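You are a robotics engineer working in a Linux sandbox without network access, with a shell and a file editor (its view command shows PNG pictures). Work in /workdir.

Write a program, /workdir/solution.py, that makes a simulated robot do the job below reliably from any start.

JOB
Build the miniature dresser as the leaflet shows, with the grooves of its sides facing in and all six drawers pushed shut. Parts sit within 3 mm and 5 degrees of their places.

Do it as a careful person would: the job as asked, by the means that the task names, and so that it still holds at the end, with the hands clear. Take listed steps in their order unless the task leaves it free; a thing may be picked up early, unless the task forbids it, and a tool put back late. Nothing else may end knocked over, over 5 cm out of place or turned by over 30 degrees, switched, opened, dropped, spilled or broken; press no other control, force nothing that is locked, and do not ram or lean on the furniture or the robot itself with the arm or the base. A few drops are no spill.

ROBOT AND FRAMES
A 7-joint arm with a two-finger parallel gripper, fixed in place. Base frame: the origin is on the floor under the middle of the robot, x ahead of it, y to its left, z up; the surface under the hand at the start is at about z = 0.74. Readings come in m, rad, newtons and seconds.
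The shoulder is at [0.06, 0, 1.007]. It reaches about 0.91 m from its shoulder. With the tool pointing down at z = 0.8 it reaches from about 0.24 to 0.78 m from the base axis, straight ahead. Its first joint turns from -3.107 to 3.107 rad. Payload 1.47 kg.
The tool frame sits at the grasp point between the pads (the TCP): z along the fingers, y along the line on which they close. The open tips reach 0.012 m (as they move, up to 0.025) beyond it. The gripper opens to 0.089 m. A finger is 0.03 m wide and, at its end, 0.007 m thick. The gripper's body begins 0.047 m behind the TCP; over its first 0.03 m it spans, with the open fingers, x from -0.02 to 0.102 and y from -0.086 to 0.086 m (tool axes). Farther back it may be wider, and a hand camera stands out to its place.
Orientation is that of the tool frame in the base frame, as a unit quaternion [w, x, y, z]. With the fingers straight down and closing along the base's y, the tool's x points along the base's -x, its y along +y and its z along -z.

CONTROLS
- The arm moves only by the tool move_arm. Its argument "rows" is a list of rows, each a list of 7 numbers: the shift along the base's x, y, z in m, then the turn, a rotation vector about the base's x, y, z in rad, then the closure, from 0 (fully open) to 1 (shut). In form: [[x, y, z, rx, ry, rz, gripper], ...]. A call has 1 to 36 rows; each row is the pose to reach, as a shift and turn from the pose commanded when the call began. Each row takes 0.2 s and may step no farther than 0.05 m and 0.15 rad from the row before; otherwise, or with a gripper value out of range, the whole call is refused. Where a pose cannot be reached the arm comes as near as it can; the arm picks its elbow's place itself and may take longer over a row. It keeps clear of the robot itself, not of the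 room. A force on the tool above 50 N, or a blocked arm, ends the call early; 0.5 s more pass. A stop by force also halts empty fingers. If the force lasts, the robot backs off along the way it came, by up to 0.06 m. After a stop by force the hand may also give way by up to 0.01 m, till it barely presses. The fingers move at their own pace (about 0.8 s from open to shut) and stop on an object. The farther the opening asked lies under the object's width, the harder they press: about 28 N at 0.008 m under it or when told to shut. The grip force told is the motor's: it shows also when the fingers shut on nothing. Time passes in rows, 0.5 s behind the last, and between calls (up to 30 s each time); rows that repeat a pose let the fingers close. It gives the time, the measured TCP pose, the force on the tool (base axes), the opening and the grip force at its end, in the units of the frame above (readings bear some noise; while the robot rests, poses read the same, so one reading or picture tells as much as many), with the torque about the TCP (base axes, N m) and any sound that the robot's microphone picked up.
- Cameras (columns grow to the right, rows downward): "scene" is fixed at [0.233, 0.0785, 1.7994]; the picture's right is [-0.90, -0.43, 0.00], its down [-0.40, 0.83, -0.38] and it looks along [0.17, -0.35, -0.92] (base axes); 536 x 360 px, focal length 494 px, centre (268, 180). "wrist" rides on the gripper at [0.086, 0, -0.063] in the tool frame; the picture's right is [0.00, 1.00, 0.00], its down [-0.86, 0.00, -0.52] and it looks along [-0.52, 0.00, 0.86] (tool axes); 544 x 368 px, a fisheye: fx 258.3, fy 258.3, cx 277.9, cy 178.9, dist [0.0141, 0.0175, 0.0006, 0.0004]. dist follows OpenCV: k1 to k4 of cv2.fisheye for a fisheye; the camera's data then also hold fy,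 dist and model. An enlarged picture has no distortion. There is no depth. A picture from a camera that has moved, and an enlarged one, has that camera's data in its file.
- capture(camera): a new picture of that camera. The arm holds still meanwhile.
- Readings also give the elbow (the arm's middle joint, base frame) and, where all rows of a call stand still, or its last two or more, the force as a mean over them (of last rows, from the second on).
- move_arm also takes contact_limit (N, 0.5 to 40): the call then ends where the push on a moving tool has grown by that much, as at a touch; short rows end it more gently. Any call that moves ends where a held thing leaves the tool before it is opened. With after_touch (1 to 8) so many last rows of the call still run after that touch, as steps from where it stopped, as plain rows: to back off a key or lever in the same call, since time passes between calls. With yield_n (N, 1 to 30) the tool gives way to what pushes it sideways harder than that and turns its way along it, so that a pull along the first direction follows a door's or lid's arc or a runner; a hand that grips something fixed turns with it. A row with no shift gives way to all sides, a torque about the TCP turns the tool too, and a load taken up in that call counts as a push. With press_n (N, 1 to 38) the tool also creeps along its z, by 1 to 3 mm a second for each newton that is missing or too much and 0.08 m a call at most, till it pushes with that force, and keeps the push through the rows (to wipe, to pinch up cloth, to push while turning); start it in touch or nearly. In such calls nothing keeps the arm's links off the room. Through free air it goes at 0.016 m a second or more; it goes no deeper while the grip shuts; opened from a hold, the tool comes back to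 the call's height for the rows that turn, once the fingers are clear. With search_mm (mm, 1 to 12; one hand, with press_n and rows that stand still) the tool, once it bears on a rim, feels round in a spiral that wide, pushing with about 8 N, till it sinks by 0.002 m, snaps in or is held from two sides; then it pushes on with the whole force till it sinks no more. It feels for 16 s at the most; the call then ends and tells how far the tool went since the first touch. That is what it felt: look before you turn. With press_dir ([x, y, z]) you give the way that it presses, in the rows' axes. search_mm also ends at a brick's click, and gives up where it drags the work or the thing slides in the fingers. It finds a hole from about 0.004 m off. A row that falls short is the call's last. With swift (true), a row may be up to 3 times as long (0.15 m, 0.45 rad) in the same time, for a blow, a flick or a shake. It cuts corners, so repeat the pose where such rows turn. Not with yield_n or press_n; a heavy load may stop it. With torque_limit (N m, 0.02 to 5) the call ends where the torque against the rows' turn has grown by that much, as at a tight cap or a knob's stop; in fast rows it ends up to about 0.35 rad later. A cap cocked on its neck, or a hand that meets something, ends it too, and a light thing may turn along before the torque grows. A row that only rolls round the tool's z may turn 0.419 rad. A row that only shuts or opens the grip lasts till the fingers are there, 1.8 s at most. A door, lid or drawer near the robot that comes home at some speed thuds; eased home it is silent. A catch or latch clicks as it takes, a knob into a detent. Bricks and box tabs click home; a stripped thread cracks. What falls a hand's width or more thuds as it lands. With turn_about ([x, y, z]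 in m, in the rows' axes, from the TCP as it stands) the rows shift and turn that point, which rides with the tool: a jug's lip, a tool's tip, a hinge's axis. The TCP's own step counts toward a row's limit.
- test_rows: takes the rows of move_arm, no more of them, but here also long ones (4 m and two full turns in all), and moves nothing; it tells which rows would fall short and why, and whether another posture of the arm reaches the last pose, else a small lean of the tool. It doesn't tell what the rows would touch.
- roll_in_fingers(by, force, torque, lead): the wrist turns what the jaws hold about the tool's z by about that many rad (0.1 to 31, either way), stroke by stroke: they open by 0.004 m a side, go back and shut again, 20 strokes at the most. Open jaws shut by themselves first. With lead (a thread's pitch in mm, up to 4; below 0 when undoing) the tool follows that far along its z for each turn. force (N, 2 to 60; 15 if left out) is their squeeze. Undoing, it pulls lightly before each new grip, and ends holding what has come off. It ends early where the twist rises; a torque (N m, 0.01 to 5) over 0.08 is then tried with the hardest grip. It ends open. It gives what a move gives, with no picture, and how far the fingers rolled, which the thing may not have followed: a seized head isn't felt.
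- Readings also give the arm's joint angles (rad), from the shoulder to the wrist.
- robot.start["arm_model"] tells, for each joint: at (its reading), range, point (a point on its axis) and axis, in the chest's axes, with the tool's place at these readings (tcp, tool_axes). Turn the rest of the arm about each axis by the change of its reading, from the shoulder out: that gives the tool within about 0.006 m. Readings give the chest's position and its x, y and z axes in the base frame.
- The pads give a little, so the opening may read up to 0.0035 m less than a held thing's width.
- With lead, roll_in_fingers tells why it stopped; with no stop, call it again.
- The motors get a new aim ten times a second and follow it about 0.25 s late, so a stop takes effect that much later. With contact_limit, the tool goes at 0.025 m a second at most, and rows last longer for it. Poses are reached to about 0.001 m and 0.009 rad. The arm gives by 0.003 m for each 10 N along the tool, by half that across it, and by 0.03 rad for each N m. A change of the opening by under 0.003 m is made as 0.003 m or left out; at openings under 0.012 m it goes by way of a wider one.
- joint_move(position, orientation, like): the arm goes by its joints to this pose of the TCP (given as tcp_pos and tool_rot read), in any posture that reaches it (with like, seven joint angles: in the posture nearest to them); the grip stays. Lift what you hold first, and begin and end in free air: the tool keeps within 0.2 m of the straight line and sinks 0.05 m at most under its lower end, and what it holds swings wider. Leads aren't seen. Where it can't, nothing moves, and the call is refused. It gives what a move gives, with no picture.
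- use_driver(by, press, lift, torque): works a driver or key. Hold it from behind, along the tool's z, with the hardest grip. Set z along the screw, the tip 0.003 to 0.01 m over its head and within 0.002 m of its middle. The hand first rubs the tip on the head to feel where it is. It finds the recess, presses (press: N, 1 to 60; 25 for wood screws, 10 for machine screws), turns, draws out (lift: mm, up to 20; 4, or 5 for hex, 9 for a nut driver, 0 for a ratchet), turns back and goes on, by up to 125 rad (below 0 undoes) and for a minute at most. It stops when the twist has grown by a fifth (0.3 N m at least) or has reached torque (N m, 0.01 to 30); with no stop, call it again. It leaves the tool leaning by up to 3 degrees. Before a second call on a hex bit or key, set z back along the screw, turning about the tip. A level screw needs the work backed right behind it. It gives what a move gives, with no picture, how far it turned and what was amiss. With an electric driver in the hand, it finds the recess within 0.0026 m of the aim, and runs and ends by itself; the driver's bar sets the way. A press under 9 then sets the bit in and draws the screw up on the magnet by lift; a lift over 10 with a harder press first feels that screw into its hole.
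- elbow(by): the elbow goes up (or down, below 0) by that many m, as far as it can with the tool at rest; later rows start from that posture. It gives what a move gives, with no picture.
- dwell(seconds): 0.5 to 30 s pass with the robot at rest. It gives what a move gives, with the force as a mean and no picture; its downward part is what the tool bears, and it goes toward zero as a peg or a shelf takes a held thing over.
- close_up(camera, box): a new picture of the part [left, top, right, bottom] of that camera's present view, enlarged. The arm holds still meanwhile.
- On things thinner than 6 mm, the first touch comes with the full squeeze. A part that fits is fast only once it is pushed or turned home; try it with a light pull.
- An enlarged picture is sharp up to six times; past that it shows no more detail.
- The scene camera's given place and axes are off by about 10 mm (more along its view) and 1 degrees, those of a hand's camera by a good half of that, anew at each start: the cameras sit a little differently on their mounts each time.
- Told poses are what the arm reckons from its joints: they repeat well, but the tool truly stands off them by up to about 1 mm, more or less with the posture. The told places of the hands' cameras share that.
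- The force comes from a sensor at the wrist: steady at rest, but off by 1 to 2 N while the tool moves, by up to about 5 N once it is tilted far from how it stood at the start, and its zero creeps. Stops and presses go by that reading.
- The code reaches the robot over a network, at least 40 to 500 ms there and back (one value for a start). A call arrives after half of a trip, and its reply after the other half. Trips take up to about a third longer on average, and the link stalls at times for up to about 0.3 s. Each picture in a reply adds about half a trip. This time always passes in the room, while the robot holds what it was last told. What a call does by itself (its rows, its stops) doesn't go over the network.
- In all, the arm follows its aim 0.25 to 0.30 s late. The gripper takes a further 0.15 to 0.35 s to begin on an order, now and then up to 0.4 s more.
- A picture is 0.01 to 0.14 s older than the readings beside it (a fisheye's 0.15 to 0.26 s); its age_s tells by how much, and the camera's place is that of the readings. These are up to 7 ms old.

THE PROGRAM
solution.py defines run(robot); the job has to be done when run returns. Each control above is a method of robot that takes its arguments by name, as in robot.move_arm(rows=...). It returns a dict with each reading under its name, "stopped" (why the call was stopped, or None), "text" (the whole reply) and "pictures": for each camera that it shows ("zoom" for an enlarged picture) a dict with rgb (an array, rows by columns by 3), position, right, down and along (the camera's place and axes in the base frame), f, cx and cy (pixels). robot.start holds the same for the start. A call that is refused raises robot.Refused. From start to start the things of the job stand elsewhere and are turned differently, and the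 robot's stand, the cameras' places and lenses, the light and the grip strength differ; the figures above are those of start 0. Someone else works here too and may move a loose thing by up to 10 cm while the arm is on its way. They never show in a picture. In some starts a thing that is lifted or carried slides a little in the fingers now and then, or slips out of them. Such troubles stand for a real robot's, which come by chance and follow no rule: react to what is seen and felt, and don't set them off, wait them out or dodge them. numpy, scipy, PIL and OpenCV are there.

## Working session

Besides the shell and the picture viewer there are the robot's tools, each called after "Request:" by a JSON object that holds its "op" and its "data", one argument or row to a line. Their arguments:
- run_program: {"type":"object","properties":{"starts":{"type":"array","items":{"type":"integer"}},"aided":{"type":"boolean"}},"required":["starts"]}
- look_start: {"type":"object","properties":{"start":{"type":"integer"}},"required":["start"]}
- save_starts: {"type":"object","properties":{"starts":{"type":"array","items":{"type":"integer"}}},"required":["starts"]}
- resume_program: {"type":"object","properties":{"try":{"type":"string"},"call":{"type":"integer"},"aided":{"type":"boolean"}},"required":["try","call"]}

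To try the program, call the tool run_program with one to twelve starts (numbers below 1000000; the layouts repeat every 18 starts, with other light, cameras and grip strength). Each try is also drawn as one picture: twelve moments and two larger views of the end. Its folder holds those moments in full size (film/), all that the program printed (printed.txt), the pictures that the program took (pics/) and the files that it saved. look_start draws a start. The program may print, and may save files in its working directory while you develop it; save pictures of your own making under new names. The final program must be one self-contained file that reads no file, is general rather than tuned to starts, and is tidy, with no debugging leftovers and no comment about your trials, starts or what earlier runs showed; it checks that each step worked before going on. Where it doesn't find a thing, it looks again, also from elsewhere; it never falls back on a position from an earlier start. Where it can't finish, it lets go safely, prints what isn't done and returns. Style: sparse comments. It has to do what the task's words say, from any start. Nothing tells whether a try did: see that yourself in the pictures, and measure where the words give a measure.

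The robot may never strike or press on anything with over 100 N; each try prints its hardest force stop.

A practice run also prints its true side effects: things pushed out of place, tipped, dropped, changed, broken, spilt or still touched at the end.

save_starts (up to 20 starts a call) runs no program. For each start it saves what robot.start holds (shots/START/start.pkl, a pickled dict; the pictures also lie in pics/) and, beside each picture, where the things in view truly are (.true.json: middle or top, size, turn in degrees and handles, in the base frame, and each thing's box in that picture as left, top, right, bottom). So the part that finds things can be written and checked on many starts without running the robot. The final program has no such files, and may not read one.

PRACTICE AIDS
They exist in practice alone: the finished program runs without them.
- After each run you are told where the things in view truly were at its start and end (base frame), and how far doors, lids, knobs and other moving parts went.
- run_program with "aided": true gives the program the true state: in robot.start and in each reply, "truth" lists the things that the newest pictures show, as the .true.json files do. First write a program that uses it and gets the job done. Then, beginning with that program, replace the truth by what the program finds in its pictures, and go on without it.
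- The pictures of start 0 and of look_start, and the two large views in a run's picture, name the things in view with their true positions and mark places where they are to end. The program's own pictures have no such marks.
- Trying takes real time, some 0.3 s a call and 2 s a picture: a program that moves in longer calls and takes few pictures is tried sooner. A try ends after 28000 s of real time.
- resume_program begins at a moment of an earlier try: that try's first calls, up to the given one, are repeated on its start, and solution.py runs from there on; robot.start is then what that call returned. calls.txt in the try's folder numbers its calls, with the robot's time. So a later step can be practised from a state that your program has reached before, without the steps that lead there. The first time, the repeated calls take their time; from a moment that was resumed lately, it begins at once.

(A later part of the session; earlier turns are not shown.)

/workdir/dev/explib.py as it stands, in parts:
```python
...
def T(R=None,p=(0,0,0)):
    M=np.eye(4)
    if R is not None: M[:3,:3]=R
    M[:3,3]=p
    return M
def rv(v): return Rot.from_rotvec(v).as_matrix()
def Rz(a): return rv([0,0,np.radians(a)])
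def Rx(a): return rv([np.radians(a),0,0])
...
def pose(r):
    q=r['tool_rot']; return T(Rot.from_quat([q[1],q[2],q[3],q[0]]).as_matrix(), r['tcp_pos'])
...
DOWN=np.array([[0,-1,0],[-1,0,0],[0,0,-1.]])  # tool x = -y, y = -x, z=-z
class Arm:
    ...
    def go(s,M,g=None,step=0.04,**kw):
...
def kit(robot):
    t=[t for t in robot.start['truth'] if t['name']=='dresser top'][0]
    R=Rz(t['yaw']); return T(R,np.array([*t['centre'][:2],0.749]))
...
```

View /workdir/tmp/m.png

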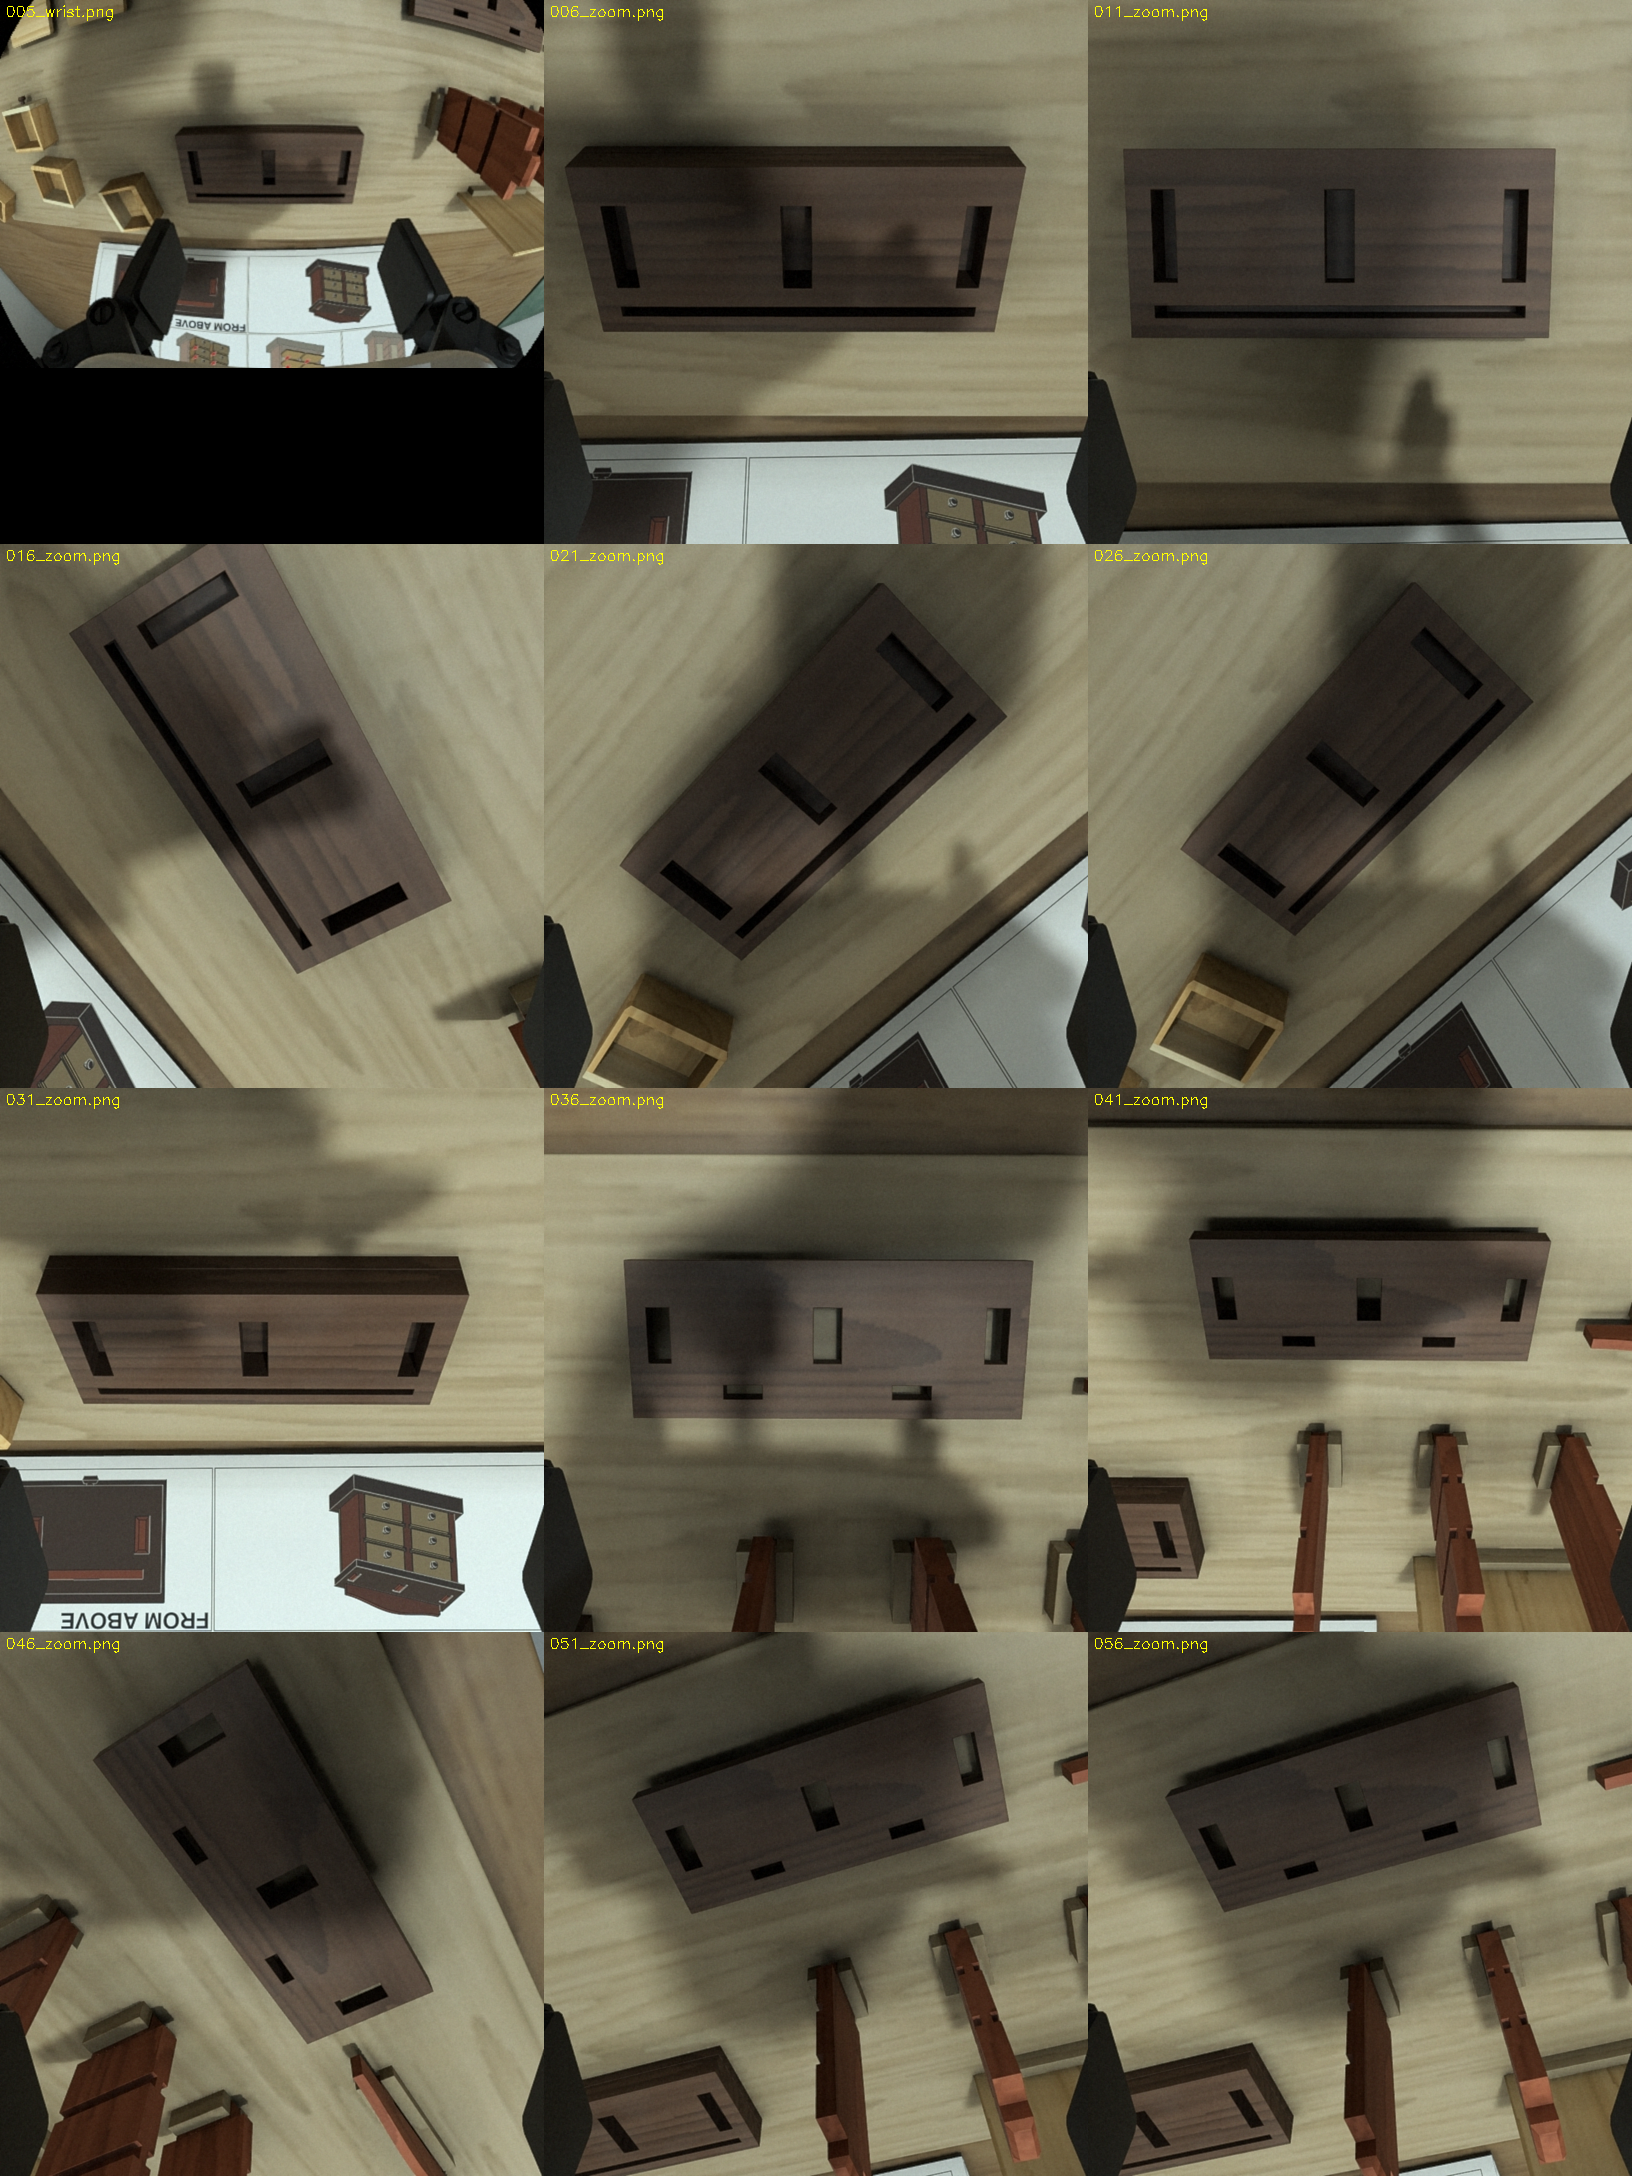

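View /workdir/tmp/m2.png

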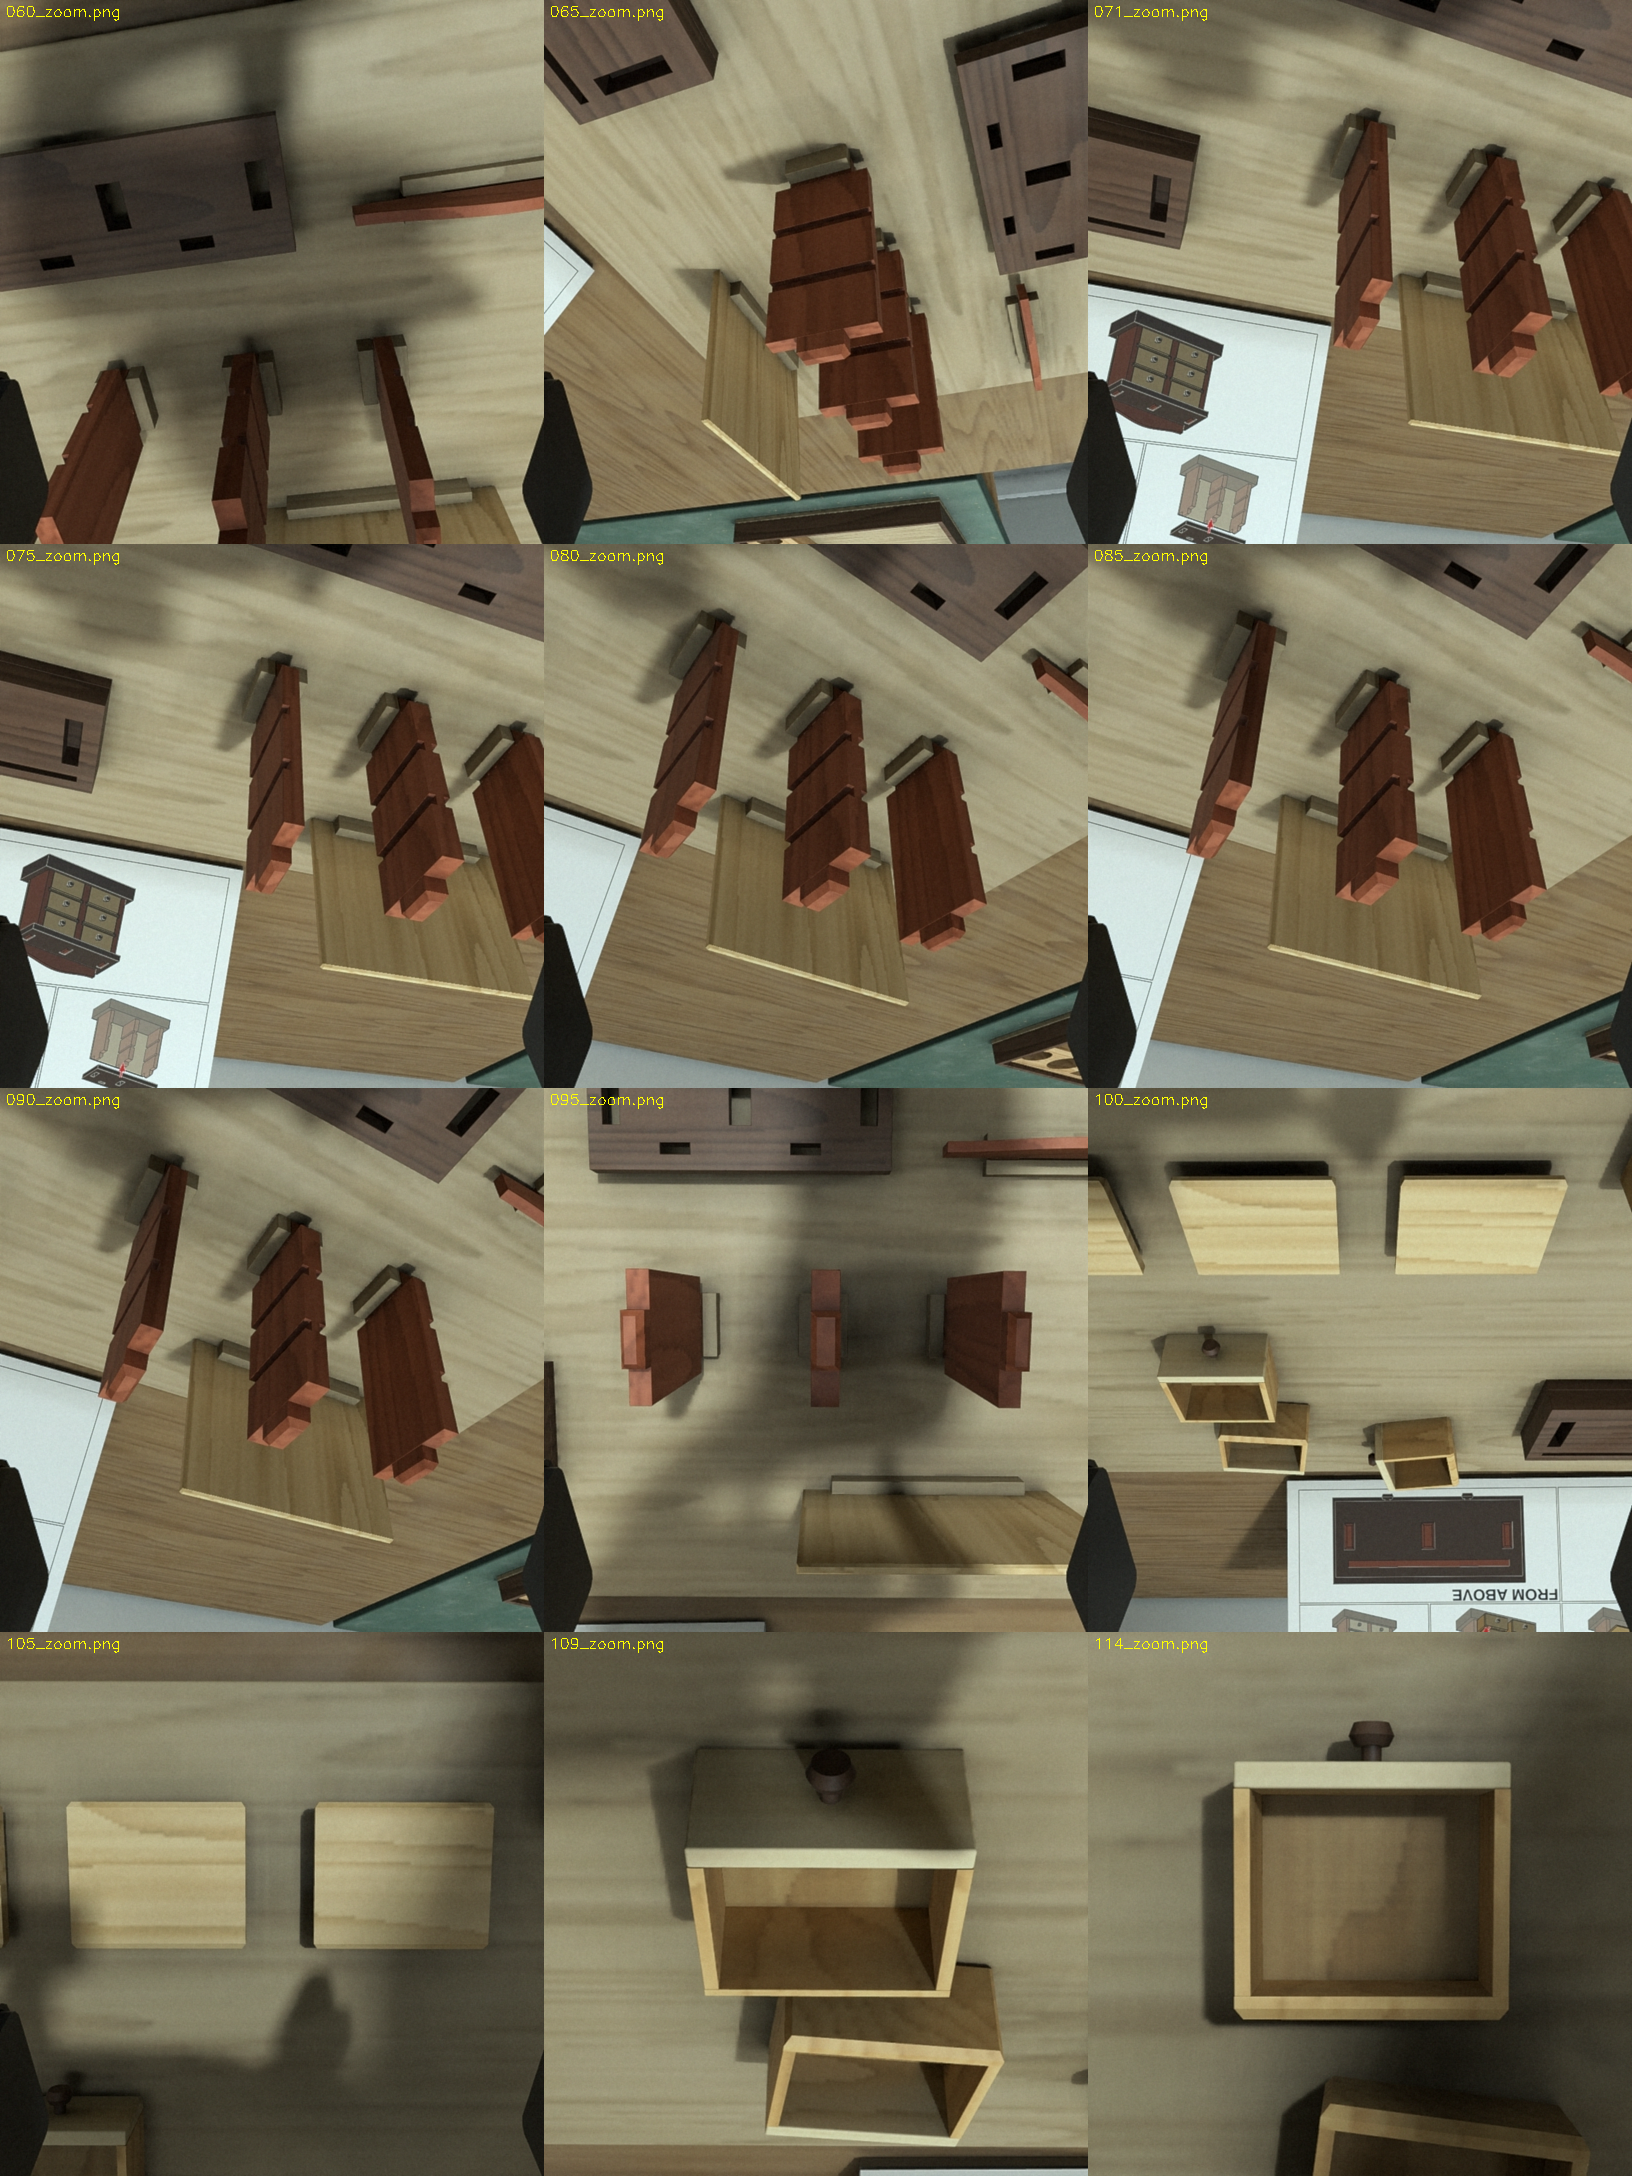

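View /workdir/tmp/m3.png

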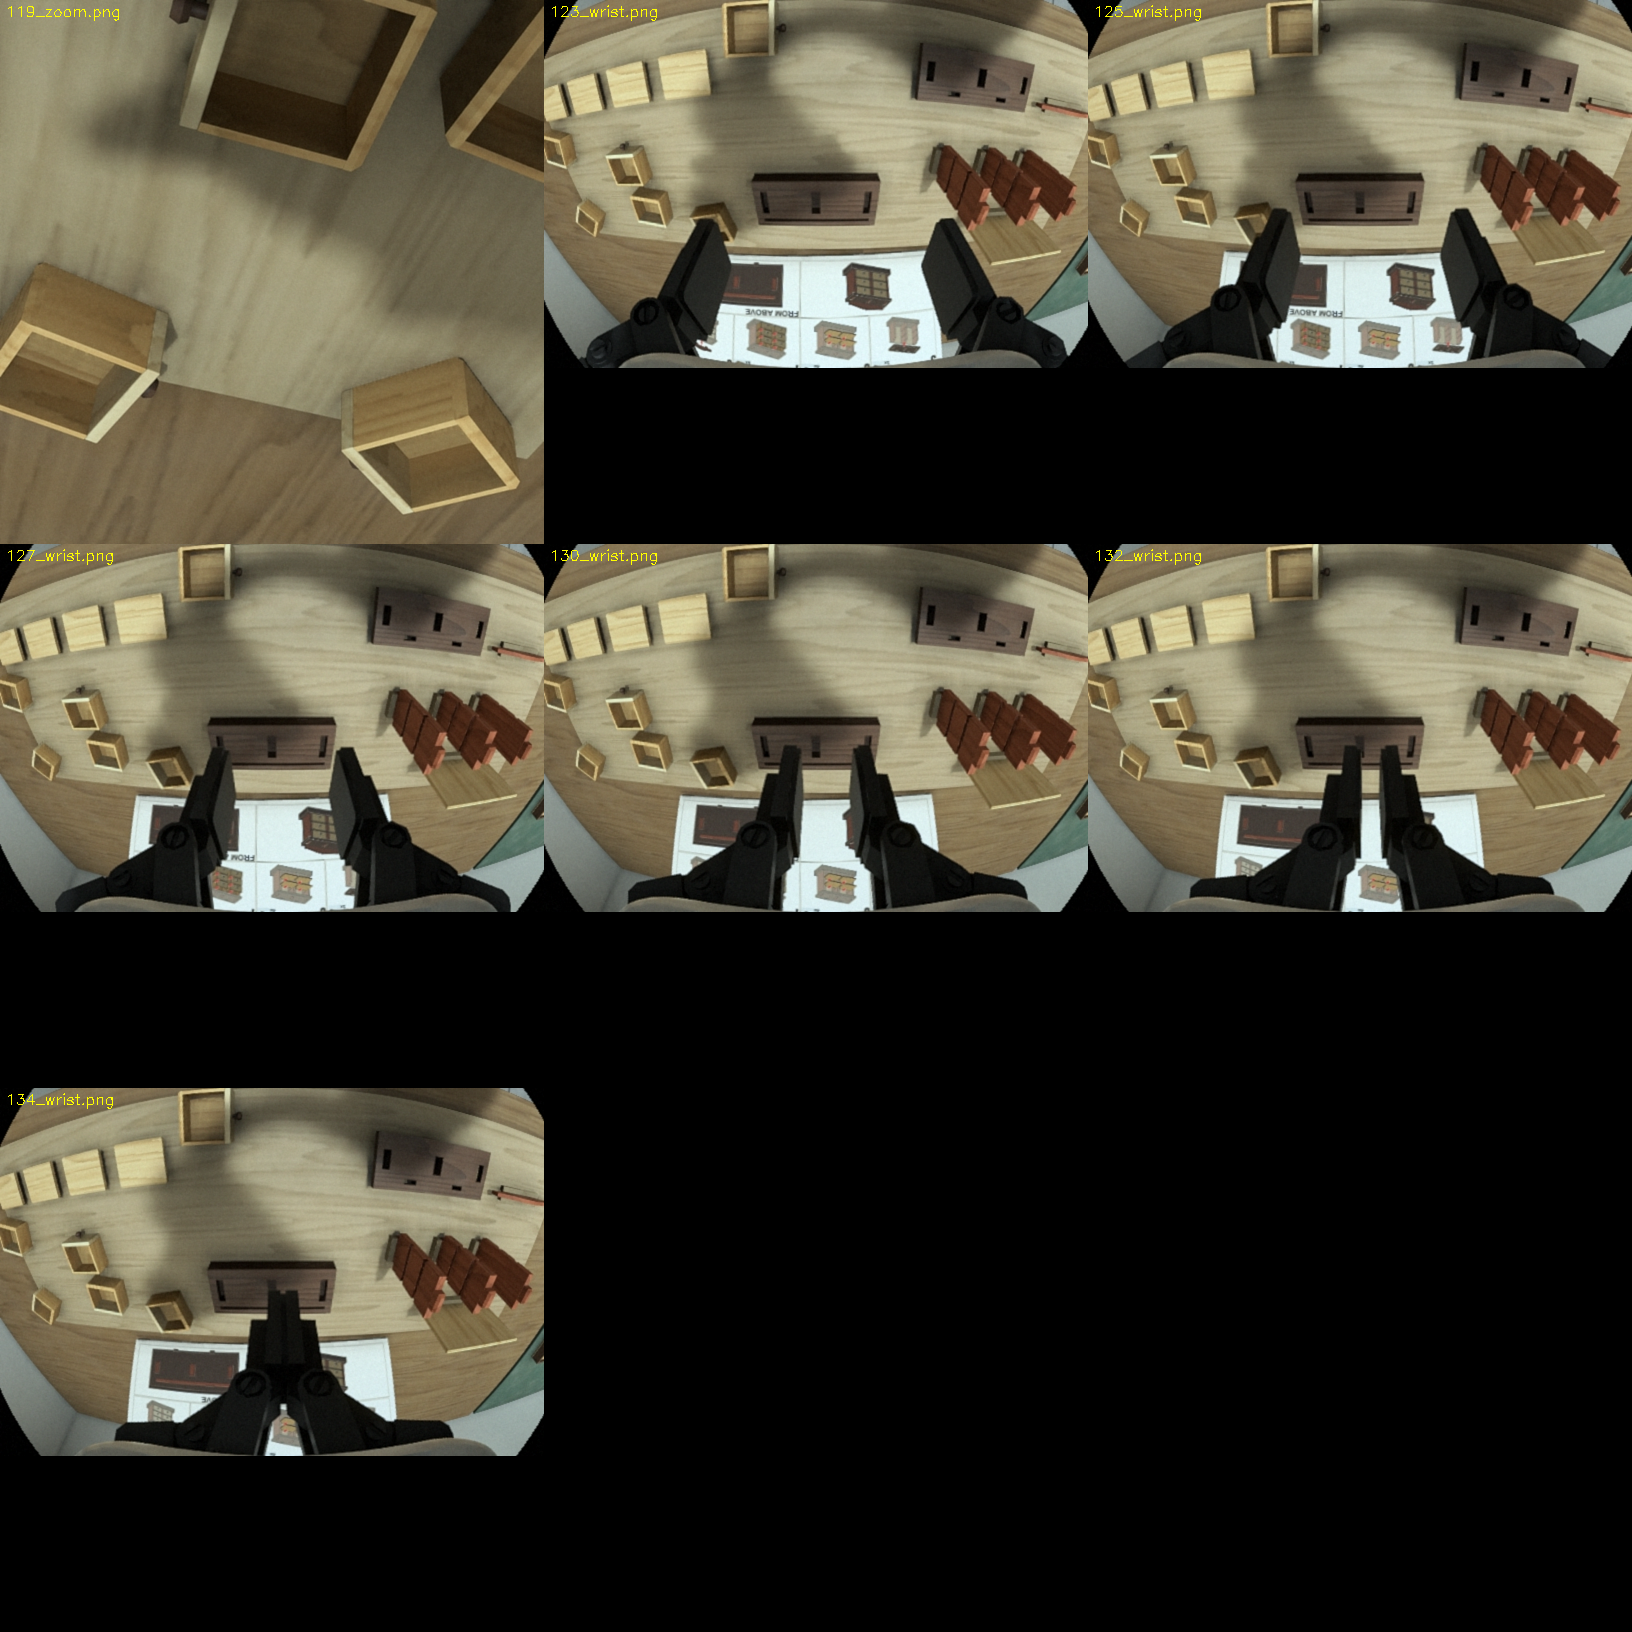

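```bash
cd /workdir
cat > tmp/cal0.py <<'E'
import sys; sys.path.insert(0,'dev')
from explib import *
from scipy.optimize import least_squares
L=pickle.load(open('runs/004_start13/log.pkl','rb'))
def cam(p): return T(np.c_[p['right'],p['down'],p['along']],p['position'])
for l in L[:8]+L[-6:]:
    M=np.linalg.inv(l['tool'])@cam(l['pic']); print(l['box'],M[:3,3],Rot.from_matrix(M[:3,:3]).as_rotvec(),l['pic']['f'],l['pic']['cx'],l['pic']['cy'])
K=T(Rz(-90),(0.312,0.225,0.749))
# corners: FR(+x,-y) FL RL RR
obs={1:{'FR':(22,167),'FL':(482,167),'RL':(450,331),'RR':(60,331),'fr':(40,146),'fl':(465,146)},
2:{'FR':(35,149),'FL':(468,149),'RL':(461,337),'RR':(44,337)},
3:{'RR':(70,89),'RL':(297,430),'FL':(451,357)},
4:{'FL':(336,39),'RL':(463,172),'RR':(197,416),'FR':(76,321)},
6:{'FR':(36,206),'FL':(469,206),'RL':(430,316),'RR':(83,316),'fr':(50,168),'fl':(458,168)}}
def res(x):
    D=T(rv(x[3:6]),x[:3]); r=[]
    for i,o in obs.items():
        l=L[i]; C=l['tool']@D@np.linalg.inv(l['tool'])@cam(l['pic'])
        for k,uv in o.items():
            P=np.array([x[6]+x[8]/2*(1 if k[1] in 'Rr' else -1),x[7]+x[9]/2*(-1 if k[0] in 'Ff' else 1),x[10] if k.isupper() else 0,1])
            q=np.linalg.inv(C)@K@P; r+=[l['pic']['f']*q[0]/q[2]+l['pic']['cx']-uv[0],l['pic']['f']*q[1]/q[2]+l['pic']['cy']-uv[1]]
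    return np.array(r)
s=least_squares(res,[0]*6+[.17,.16,.15,.066,.017],x_scale=0.001); print(s.x*1000,s.fun.std())
E
python3 tmp/cal0.py
```

```text
None [ 0.0869 -0.0003 -0.0632] [-0.4241 -0.4246  1.528 ] 258.3 277.9 178.9
[169, 105, 386, 252] [ 0.0868 -0.0003 -0.0633] [-0.4241 -0.4248  1.5279] 594.3 273.0 272.8
[169, 105, 386, 252] [ 0.0868 -0.0002 -0.0632] [-0.4252 -0.4266  1.5286] 594.3 273.0 272.8
[169, 105, 386, 252] [ 0.0864  0.0004 -0.0628] [-0.4283 -0.4245  1.5279] 594.3 273.0 272.8
[169, 105, 386, 252] [ 0.0866 -0.0005 -0.0631] [-0.4239 -0.4265  1.5299] 594.3 273.0 272.8
[169, 105, 386, 252] [ 0.0863 -0.0007 -0.0631] [-0.4249 -0.4261  1.5279] 594.3 273.0 272.8
[169, 105, 386, 252] [ 0.0866 -0.0002 -0.0635] [-0.4265 -0.4253  1.5282] 594.3 273.0 272.8
[169, 105, 386, 252] [ 0.0867  0.     -0.0632] [-0.4248 -0.4257  1.5288] 594.3 273.0 272.8
None [ 0.0868 -0.0004 -0.0632] [-0.4254 -0.426   1.5286] 258.3 277.9 178.9
None [ 0.0868 -0.0004 -0.0633] [-0.4256 -0.426   1.5286] 258.3 277.9 178.9
None [ 0.0868 -0.0004 -0.0632] [-0.4255 -0.426   1.5286] 258.3 277.9 178.9
None [ 0.0868 -0.0004 -0.0632] [-0.4255 -0.426   1.5286] 258.3 277.9 178.9
None [ 0.0868 -0.0004 -0.0633] [-0.4256 -0.426   1.5286] 258.3 277.9 178.9
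None [ 0.0868 -0.0004 -0.0632] [-0.4255 -0.426   1.5286] 258.3 277.9 178.9
[ -8.2081  -1.9434   0.669    3.3123  -2.3852   2.8945 175.0155 155.0077 146.546   65.0728  19.3889] 0.6748129316467372
```

```bash
cd /workdir; cat >> dev/explib.py <<'E'

class Chain:
    def __init__(s,start):
        m=start['arm_model']; s.at=np.array(m['at']); s.lo,s.hi=np.array(m['range']).T
        C=T(np.array(start['chest axes']).T,start['chest position'])
        s.pt=np.array(m['point'])@C[:3,:3].T+C[:3,3]; s.ax=np.array(m['axis'])@C[:3,:3].T
        s.ax/=np.linalg.norm(s.ax,axis=1)[:,None]
        s.T0=C@T(Rot.from_matrix(np.array(m['tool_axes']).T).as_matrix(),m['tcp'])
    def fk(s,q):
        Rs=Rot.from_rotvec(s.ax*(q-s.at)[:,None]).as_matrix(); M=np.eye(4); P=[];A=[]
        for R,p,a in zip(Rs,s.pt,s.ax):
            P.append(M[:3,:3]@p+M[:3,3]); A.append(M[:3,:3]@a); M=M@T(R,p-R@p)
        return M@s.T0,np.array(P),np.array(A)
    def solve(s,M,q,margin=0.12):
        lo,hi=s.lo+margin,s.hi-margin; q=np.clip(q,lo,hi); W=np.array([0,0,1,0,1,0,0.])*0.004
        for it in range(40):
            F,P,A=s.fk(q)
            e=np.r_[M[:3,3]-F[:3,3],0.3*Rot.from_matrix(M[:3,:3]@F[:3,:3].T).as_rotvec()]
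            J=np.vstack([np.cross(A,F[:3,3]-P).T,0.3*A.T]); free=np.ones(7,bool)
            for _ in range(3):
                Jf=np.vstack([J,np.diag(W),0.01*np.eye(7)])*free
                d=np.linalg.lstsq(Jf,np.r_[e,-W*q,np.zeros(7)],rcond=None)[0]
                out=((q<=lo)&(d<0)|(q>=hi)&(d>0))&free
                if not out.any(): break
                free&=~out
            d*=min(1,0.5/max(np.abs(d).max(),1e-9)); q=np.clip(q+d,lo,hi)
            if np.abs(d).max()<2e-3: break
        return q,np.linalg.norm(e)
    def ik(s,M):
        w=M[:3,3]-0.2*M[:3,2]-s.pt[0]; az=np.arctan2(w[1],w[0]); out=[]
        q=np.array([az,0,0,1.6,0,1.5,0.]); F=s.fk(q)[0]
        x=F[:3,:3].T@M[:3,0]; q7=np.arctan2(x[1],x[0])
        for c in ([q7] if abs(q7)<2.3 else [q7,q7-np.sign(q7)*2*np.pi]):
            q[6]=c; r,e=s.solve(M,q.copy())
            if e<0.002: out.append(r)
        return sorted(out,key=lambda r:r[2]**2+r[4]**2)
def jm(a,ch,M):
    qs=ch.ik(M)
    if not qs: print('no ik',M[:3,3]); return None
    x,y,z,w=Rot.from_matrix(M[:3,:3]).as_quat()
    t0=a.last['clock']
    try: r=a.r.joint_move(position=[float(v) for v in M[:3,3]],orientation=[float(v) for v in (w,x,y,z)],like=[float(v) for v in qs[0]])
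    except a.r.Refused as e: print('REFUSED',e); return None
    a.last=r; a.cmd=M.copy()
    print('jm',qs[0].round(2),r['joint angles'],(pose(r)[:3,3]-M[:3,3])*1000,'dt %.1f'%(r['clock']-t0),r['stopped'])
    return r
E
cat > dev/exp2.py <<'E'
def run(robot):
    a=Arm(robot); K=kit(robot); ch=Chain(robot.start); t00=time.time()
    def cam(p): return T(np.c_[p['right'],p['down'],p['along']],p['position'])
    def rel(r,p):
        M=np.linalg.inv(pose(r))@cam(p); return M[:3,3]*1000
    M=K@T(Rz(90)@DOWN,(0.175,0.1,0.22)); r=jm(a,ch,M); print(r['text'])
    for i in range(4):
        c=robot.capture(camera='wrist'); p=c['pictures']['wrist']; r=robot.dwell(seconds=0.5); print(r['tcp_pos'],r['tool_rot'],p['position'],p['along'],rel(r,p),r['wrist_force'],r['joint angles'])
    print(c.keys(),c['text'])
    for d in [(0.05,0,0),(0,0.05,0),(0,0,-0.05),(0.001,0,0),(0.0003,0,0),(0.0003,0,0),(-0.0003,0,0),(-0.0003,0,0),(0,0,0.0003),(0,0,0.0003),(0,0,-0.0003),(0,0,-0.0003)]:
        M=T(p=d)@M; r=a.go(M); e=pose(r)[:3,3]-M[:3,3]; r2=robot.dwell(seconds=1); p=robot.capture(camera='wrist')['pictures']['wrist']
        print(d,e*1000,(pose(r2)[:3,3]-M[:3,3])*1000,Rot.from_matrix(pose(r2)[:3,:3]@M[:3,:3].T).as_rotvec()*1000,rel(r2,p),r['joint angles'])
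    for yaw,pos in [(90,(0.0,0.1,0.22)),(180,(0.175,0.1,0.22)),(270,(0.175,0.1,0.22)),(270,(0.5,0.1,0.22)),(180,(0.5,0.0,0.22)),(90,(0.175,0.1,0.22))]:
        M=K@T(Rz(yaw)@DOWN,pos); r=a.go(M); r2=robot.dwell(seconds=1); p=robot.capture(camera='wrist')['pictures']['wrist']
        print(yaw,pos,(pose(r)[:3,3]-M[:3,3])*1000,(pose(r2)[:3,3]-M[:3,3])*1000,Rot.from_matrix(pose(r2)[:3,:3]@M[:3,:3].T).as_rotvec()*1000,rel(r2,p),r['joint angles'],r['wrist_force'])
    for yaw,tilt,pos in [(0,0,(0.5,0.0,0.2)),(0,15,(0.175,0.1,0.2)),(0,0,(0.31,0.0,0.2)),(0,15,(0.2,0.1,0.2))]:
        M=K@T(Rz(yaw)@Rx(tilt)@DOWN,pos); r=jm(a,ch,M)
        if r is None: continue
        for d in [(0,0,-0.12),(0,0,0)]:
            r=a.go(T(p=d)@M); print('   ',r['joint angles'],r["joints allow a turn about the tool's z of"])
    print(time.time()-t00)
E
cat dev/explib.py dev/exp2.py > solution.py
```

```text
(no output)
```

Request:
{"op": "run_program", "data": {
  "starts": [13],
  "aided": true
}}

```text
start 13: the program ran to its end; ended at 130 s after 75 calls; force stops 0; side effects: none; picture: runs/005_start13/film.png
truly, at the start (base frame, m): dresser side middle [0.415, 0.2, 0.805], turned -90.0 degrees; dresser divider middle [0.415, 0.265, 0.805], turned -90.0 degrees; dresser side middle [0.415, 0.33, 0.805], turned 90.0 degrees; dresser back middle [0.502, 0.32, 0.8], turned -90.0 degrees; dresser top middle [0.312, 0.225, 0.762], turned -90.0 degrees; gallery rail middle [0.33, 0.385, 0.763], turned -90.0 degrees; drawer shelf middle [0.31, -0.085, 0.76], turned -90.0 degrees; drawer shelf middle [0.31, -0.165, 0.76], turned -90.0 degrees; drawer shelf middle [0.31, -0.245, 0.76], turned -90.0 degrees; drawer shelf middle [0.31, -0.325, 0.76], turned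 -90.0 degrees; miniature drawer middle [0.509, -0.095, 0.762], turned 12.0 degrees; miniature drawer middle [0.486, -0.187, 0.762], turned 83.0 degrees; miniature drawer middle [0.511, -0.354, 0.762], turned -42.0 degrees; miniature drawer middle [0.272, -0.004, 0.762], turned 178.0 degrees; miniature drawer middle [0.411, -0.2, 0.762], turned -90.0 degrees; miniature drawer middle [0.383, -0.349, 0.762], turned 75.0 degrees
truly, at the end (base frame, m): dresser side middle [0.415, 0.2, 0.805], turned -90.0 degrees; dresser divider middle [0.415, 0.265, 0.805], turned -90.0 degrees; dresser side middle [0.415, 0.33, 0.805], turned 90.0 degrees; dresser back middle [0.502, 0.32, 0.8], turned -90.0 degrees; dresser top middle [0.312, 0.225, 0.762], turned -90.0 degrees; gallery rail middle [0.33, 0.385, 0.763], turned -90.0 degrees; drawer shelf middle [0.31, -0.085, 0.76], turned -90.0 degrees; drawer shelf middle [0.31, -0.165, 0.76], turned -90.0 degrees; drawer shelf middle [0.31, -0.245, 0.76], turned -90.0 degrees; drawer shelf middle [0.31, -0.325, 0.76], turned -90.0 degrees; miniature drawer middle [0.509, -0.095, 0.762], turned 12.0 degrees; miniature drawer middle [0.486, -0.187, 0.762], turned 83.0 degrees; miniature drawer middle [0.511, -0.354, 0.762], turned -42.0 degrees; miniature drawer middle [0.272, -0.004, 0.762], turned 178.0 degrees; miniature drawer middle [0.411, -0.2, 0.762], turned -90.0 degrees; miniature drawer middle [0.383, -0.349, 0.762], turned 75.0 degrees
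2   0.6 -63.5] [0.147, -0.124, 0.093, 2.32, 0.014, 0.946, 1.803]
(0, 0, -0.0003) [-0.1 -0.6  0.4] [-0.1 -0.6  0.4] [0. 0. 0.] [ 86.2   0.6 -63.5] [0.147, -0.124, 0.093, 2.32, 0.014, 0.946, 1.803]
(0, 0, -0.0003) [-0.1 -0.5 -0.2] [-0.1 -0.5 -0.2] [0. 0. 0.] [ 86.4   0.7 -63.2] [0.147, -0.122, 0.093, 2.321, 0.014, 0.944, 1.803]
90 (0.0, 0.1, 0.22) [-0.7  0.2  0.4] [-0.4 -0.3  0.3] [-2.8289  0.      0.    ] [ 86.5787   0.5    -63.0553] [0.278, -0.178, 0.278, 2.218, 0.052, 1.096, 2.096] [-0.1, 0.2, 0.1]
180 (0.175, 0.1, 0.22) [ 0.1 -0.3  0.2] [-0.1 -0.2  0. ] [-2.  2.  2.] [ 85.6741  -0.1022 -63.272 ] [0.307, -0.391, -0.15, 2.414, -0.065, 1.115, 0.195] [-0.2, 0.3, 0.0]
270 (0.175, 0.1, 0.22) [-0.1 -0.3 -0.1] [-0.1 -0.3 -0.2] [-1.4144 -4.2433  0.    ] [ 86.2107  -0.432  -63.2244] [0.59, -0.426, -0.401, 2.417, -0.182, 1.124, -1.272] [-0.3, 0.2, -0.1]
270 (0.5, 0.1, 0.22) [-0.1  0.2 -0.1] [-0.1 -0.1  0.1] [-1.4144 -4.2433  0.    ] [ 85.7108  -0.5324 -63.1241] [0.464, -0.169, -1.077, 2.121, -0.164, 1.105, -2.103] [-0.3, 0.0, -0.2]
180 (0.5, 0.0, 0.22) [-0.2  0.   0.2] [-0.   0.   0.5] [-2.  4. -0.] [ 85.7485   0.4257 -63.0428] [-0.016, -0.442, -0.723, 2.351, -0.318, 1.152, -0.555] [-0.6, 0.0, 0.2]
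90 (0.175, 0.1, 0.22) [ 0.3  0.3 -0.2] [ 0.1 -0.  -0.2] [0.     2.8289 0.    ] [ 86.4      0.3782 -62.9992] [-0.066, -0.389, 0.188, 2.414, 0.079, 1.115, 1.646] [-0.2, -0.4, 0.2]
jm [-0.83 -0.3  -0.    2.41 -0.    1.04  2.31] [-0.824, -0.305, 0.002, 2.407, -0.003, 1.038, 2.323] [ 1.2  0.9 -0. ] dt 5.3 None
    [-0.822, -0.077, -0.007, 2.576, -0.007, 0.642, 2.321] [0.698, -5.411]
    [-0.815, -0.305, -0.01, 2.407, -0.009, 1.038, 2.323] [0.873, -6.283]
jm [ 0.17 -0.57 -0.01  2.69 -0.07  0.76 -2.93] [0.192, -0.565, -0.033, 2.69, -0.08, 0.763, -2.93] [-0.2 -0.3 -0.2] dt 7.0 None
    [0.164, -0.25, -0.031, 2.855, -0.157, 0.279, -2.861] [6.283, -0.873]
    [0.19, -0.569, -0.03, 2.693, -0.086, 0.761, -2.923] [2.618, -0.873]
jm [-0.33 -0.72 -0.    2.71 -0.    1.16  2.82] [-0.36, -0.721, 0.033, 2.702, 0.021, 1.164, 2.798] [ 0.2  0.2 -0. ] dt 7.5 None
    [-0.375, -0.473, 0.059, 2.925, 0.038, 0.695, 2.787] [1.047, -6.283]
    [-0.365, -0.724, 0.035, 2.705, 0.023, 1.161, 2.793] [0.175, -6.283]
jm [ 0.25 -0.59 -0.17  2.7  -0.17  0.77 -2.93] [0.288, -0.592, -0.204, 2.698, -0.199, 0.773, -2.915] [-0.  -0.5 -0. ] dt 7.5 None
    [0.278, -0.269, -0.253, 2.866, -0.262, 0.284, -2.876] [6.283, -0.873]
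    [0.279, -0.59, -0.195, 2.697, -0.192, 0.771, -2.92] [3.316, -0.873]
74.14866828918457
```

```bash
cd /workdir; cat $(ls -d runs/*|tail -1)/printed.txt
```

```text
jm [ 0.14 -0.39 -0.    2.42 -0.    1.11  1.71] [0.119, -0.386, 0.023, 2.416, 0.007, 1.112, 1.705] [0.2 0.1 0.1] dt 2.4 None
clock: 2.4
tcp_pos: [0.4122, 0.0501, 0.9691]
tool_rot: [0.001, 0.708, -0.706, 0.001]
wrist_force: [-0.1, 0.1, 0.0]
ft_torque: [-0.01, -0.01, 0.0]
gripper_width: 0.0887
gripper_force: 0.1
joint angles: [0.119, -0.386, 0.023, 2.416, 0.007, 1.112, 1.705]
elbow: [-0.0011, -0.006, 1.2981]
chest position: [-0.0001, -0.0001, 1.0071]
chest axes: [[1.0, 0.0001, 0.0], [-0.0001, 1.0, 0.0], [0.0, 0.0, 1.0]]
[0.4122, 0.0501, 0.9691] [0.0, 0.707, -0.707, 0.0] [ 0.4114 -0.0364  1.0323] [-0.0016  0.516  -0.8566] [ 86.5   0.8 -63.2] [0.0, 0.2, 0.0] [0.117, -0.386, 0.023, 2.416, 0.009, 1.112, 1.705]
[0.4122, 0.0501, 0.9691] [0.0, 0.707, -0.707, 0.0] [ 0.4114 -0.0365  1.0324] [-0.0014  0.5159 -0.8566] [ 86.6   0.8 -63.3] [-0.1, 0.2, 0.0] [0.117, -0.386, 0.023, 2.416, 0.009, 1.112, 1.705]
[0.4122, 0.0501, 0.9691] [0.0, 0.707, -0.707, 0.0] [ 0.4114 -0.0365  1.0324] [-0.0014  0.5159 -0.8566] [ 86.6   0.8 -63.3] [0.0, 0.0, 0.0] [0.117, -0.386, 0.023, 2.416, 0.009, 1.112, 1.705]
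[0.4122, 0.0501, 0.9691] [0.0, 0.707, -0.707, 0.0] [ 0.4114 -0.0365  1.0324] [-0.0014  0.5159 -0.8566] [ 86.6   0.8 -63.3] [0.0, 0.2, -0.1] [0.117, -0.386, 0.023, 2.416, 0.009, 1.112, 1.705]
dict_keys(['stopped', 'text', 'taken', 'truth', 'pictures']) taken
(0.05, 0, 0) [ 0.2 -0.4  0.1] [-0.2 -0.3  0. ] [0. 0. 0.] [ 86.1   0.6 -63.3] [0.105, -0.213, 0.017, 2.26, 0.003, 1.094, 1.691]
(0, 0.05, 0) [0.3 0.2 0.1] [ 0.2 -0.1  0. ] [0. 0. 0.] [ 86.4   0.5 -63.3] [0.15, -0.182, 0.089, 2.231, 0.017, 1.094, 1.801]
(0, 0, -0.05) [-0.2 -0.  -0.4] [-0.2 -0.  -0.2] [0. 0. 0.] [ 86.5   0.3 -63.2] [0.148, -0.124, 0.094, 2.323, 0.014, 0.944, 1.805]
(0.001, 0, 0) [ 0.1 -0.5 -0.2] [ 0.  -0.5 -0.2] [0. 0. 0.] [ 86.3   0.7 -63.2] [0.147, -0.122, 0.093, 2.321, 0.014, 0.944, 1.803]
(0.0003, 0, 0) [-0.3 -0.5 -0.2] [-0.3 -0.5 -0.2] [0. 0. 0.] [ 86.3   0.7 -63.2] [0.147, -0.122, 0.093, 2.321, 0.014, 0.944, 1.803]
(0.0003, 0, 0) [-0.3  0.4 -0.2] [-0.3  0.4 -0.2] [0. 0. 0.] [ 86.2   0.6 -63.4] [0.148, -0.12, 0.094, 2.318, 0.012, 0.944, 1.805]
(-0.0003, 0, 0) [-0.   0.4 -0.2] [-0.   0.4 -0.2] [0. 0. 0.] [ 86.2   0.6 -63.4] [0.148, -0.12, 0.094, 2.318, 0.014, 0.944, 1.805]
(-0.0003, 0, 0) [ 0.3  0.4 -0.2] [ 0.3  0.4 -0.2] [0. 0. 0.] [ 86.2   0.6 -63.4] [0.148, -0.12, 0.094, 2.318, 0.014, 0.944, 1.805]
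(0, 0, 0.0003) [ 0.3  0.4 -0.5] [ 0.3  0.4 -0.5] [0. 0. 0.] [ 86.2   0.6 -63.4] [0.148, -0.12, 0.094, 2.318, 0.014, 0.944, 1.805]
(0, 0, 0.0003) [-0.1 -0.6  0.1] [-0.1 -0.6  0.1] [0. 0. 0.] [ 86.2   0.6 -63.5] [0.147, -0.124, 0.093, 2.32, 0.014, 0.946, 1.803]
(0, 0, -0.0003) [-0.1 -0.6  0.4] [-0.1 -0.6  0.4] [0. 0. 0.] [ 86.2   0.6 -63.5] [0.147, -0.124, 0.093, 2.32, 0.014, 0.946, 1.803]
(0, 0, -0.0003) [-0.1 -0.5 -0.2] [-0.1 -0.5 -0.2] [0. 0. 0.] [ 86.4   0.7 -63.2] [0.147, -0.122, 0.093, 2.321, 0.014, 0.944, 1.803]
90 (0.0, 0.1, 0.22) [-0.7  0.2  0.4] [-0.4 -0.3  0.3] [-2.8289  0.      0.    ] [ 86.5787   0.5    -63.0553] [0.278, -0.178, 0.278, 2.218, 0.052, 1.096, 2.096] [-0.1, 0.2, 0.1]
180 (0.175, 0.1, 0.22) [ 0.1 -0.3  0.2] [-0.1 -0.2  0. ] [-2.  2.  2.] [ 85.6741  -0.1022 -63.272 ] [0.307, -0.391, -0.15, 2.414, -0.065, 1.115, 0.195] [-0.2, 0.3, 0.0]
270 (0.175, 0.1, 0.22) [-0.1 -0.3 -0.1] [-0.1 -0.3 -0.2] [-1.4144 -4.2433  0.    ] [ 86.2107  -0.432  -63.2244] [0.59, -0.426, -0.401, 2.417, -0.182, 1.124, -1.272] [-0.3, 0.2, -0.1]
270 (0.5, 0.1, 0.22) [-0.1  0.2 -0.1] [-0.1 -0.1  0.1] [-1.4144 -4.2433  0.    ] [ 85.7108  -0.5324 -63.1241] [0.464, -0.169, -1.077, 2.121, -0.164, 1.105, -2.103] [-0.3, 0.0, -0.2]
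180 (0.5, 0.0, 0.22) [-0.2  0.   0.2] [-0.   0.   0.5] [-2.  4. -0.] [ 85.7485   0.4257 -63.0428] [-0.016, -0.442, -0.723, 2.351, -0.318, 1.152, -0.555] [-0.6, 0.0, 0.2]
90 (0.175, 0.1, 0.22) [ 0.3  0.3 -0.2] [ 0.1 -0.  -0.2] [0.     2.8289 0.    ] [ 86.4      0.3782 -62.9992] [-0.066, -0.389, 0.188, 2.414, 0.079, 1.115, 1.646] [-0.2, -0.4, 0.2]
jm [-0.83 -0.3  -0.    2.41 -0.    1.04  2.31] [-0.824, -0.305, 0.002, 2.407, -0.003, 1.038, 2.323] [ 1.2  0.9 -0. ] dt 5.3 None
    [-0.822, -0.077, -0.007, 2.576, -0.007, 0.642, 2.321] [0.698, -5.411]
    [-0.815, -0.305, -0.01, 2.407, -0.009, 1.038, 2.323] [0.873, -6.283]
jm [ 0.17 -0.57 -0.01  2.69 -0.07  0.76 -2.93] [0.192, -0.565, -0.033, 2.69, -0.08, 0.763, -2.93] [-0.2 -0.3 -0.2] dt 7.0 None
    [0.164, -0.25, -0.031, 2.855, -0.157, 0.279, -2.861] [6.283, -0.873]
    [0.19, -0.569, -0.03, 2.693, -0.086, 0.761, -2.923] [2.618, -0.873]
jm [-0.33 -0.72 -0.    2.71 -0.    1.16  2.82] [-0.36, -0.721, 0.033, 2.702, 0.021, 1.164, 2.798] [ 0.2  0.2 -0. ] dt 7.5 None
    [-0.375, -0.473, 0.059, 2.925, 0.038, 0.695, 2.787] [1.047, -6.283]
    [-0.365, -0.724, 0.035, 2.705, 0.023, 1.161, 2.793] [0.175, -6.283]
jm [ 0.25 -0.59 -0.17  2.7  -0.17  0.77 -2.93] [0.288, -0.592, -0.204, 2.698, -0.199, 0.773, -2.915] [-0.  -0.5 -0. ] dt 7.5 None
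    [0.278, -0.269, -0.253, 2.866, -0.262, 0.284, -2.876] [6.283, -0.873]
    [0.279, -0.59, -0.195, 2.697, -0.192, 0.771, -2.92] [3.316, -0.873]
74.14866828918457
```

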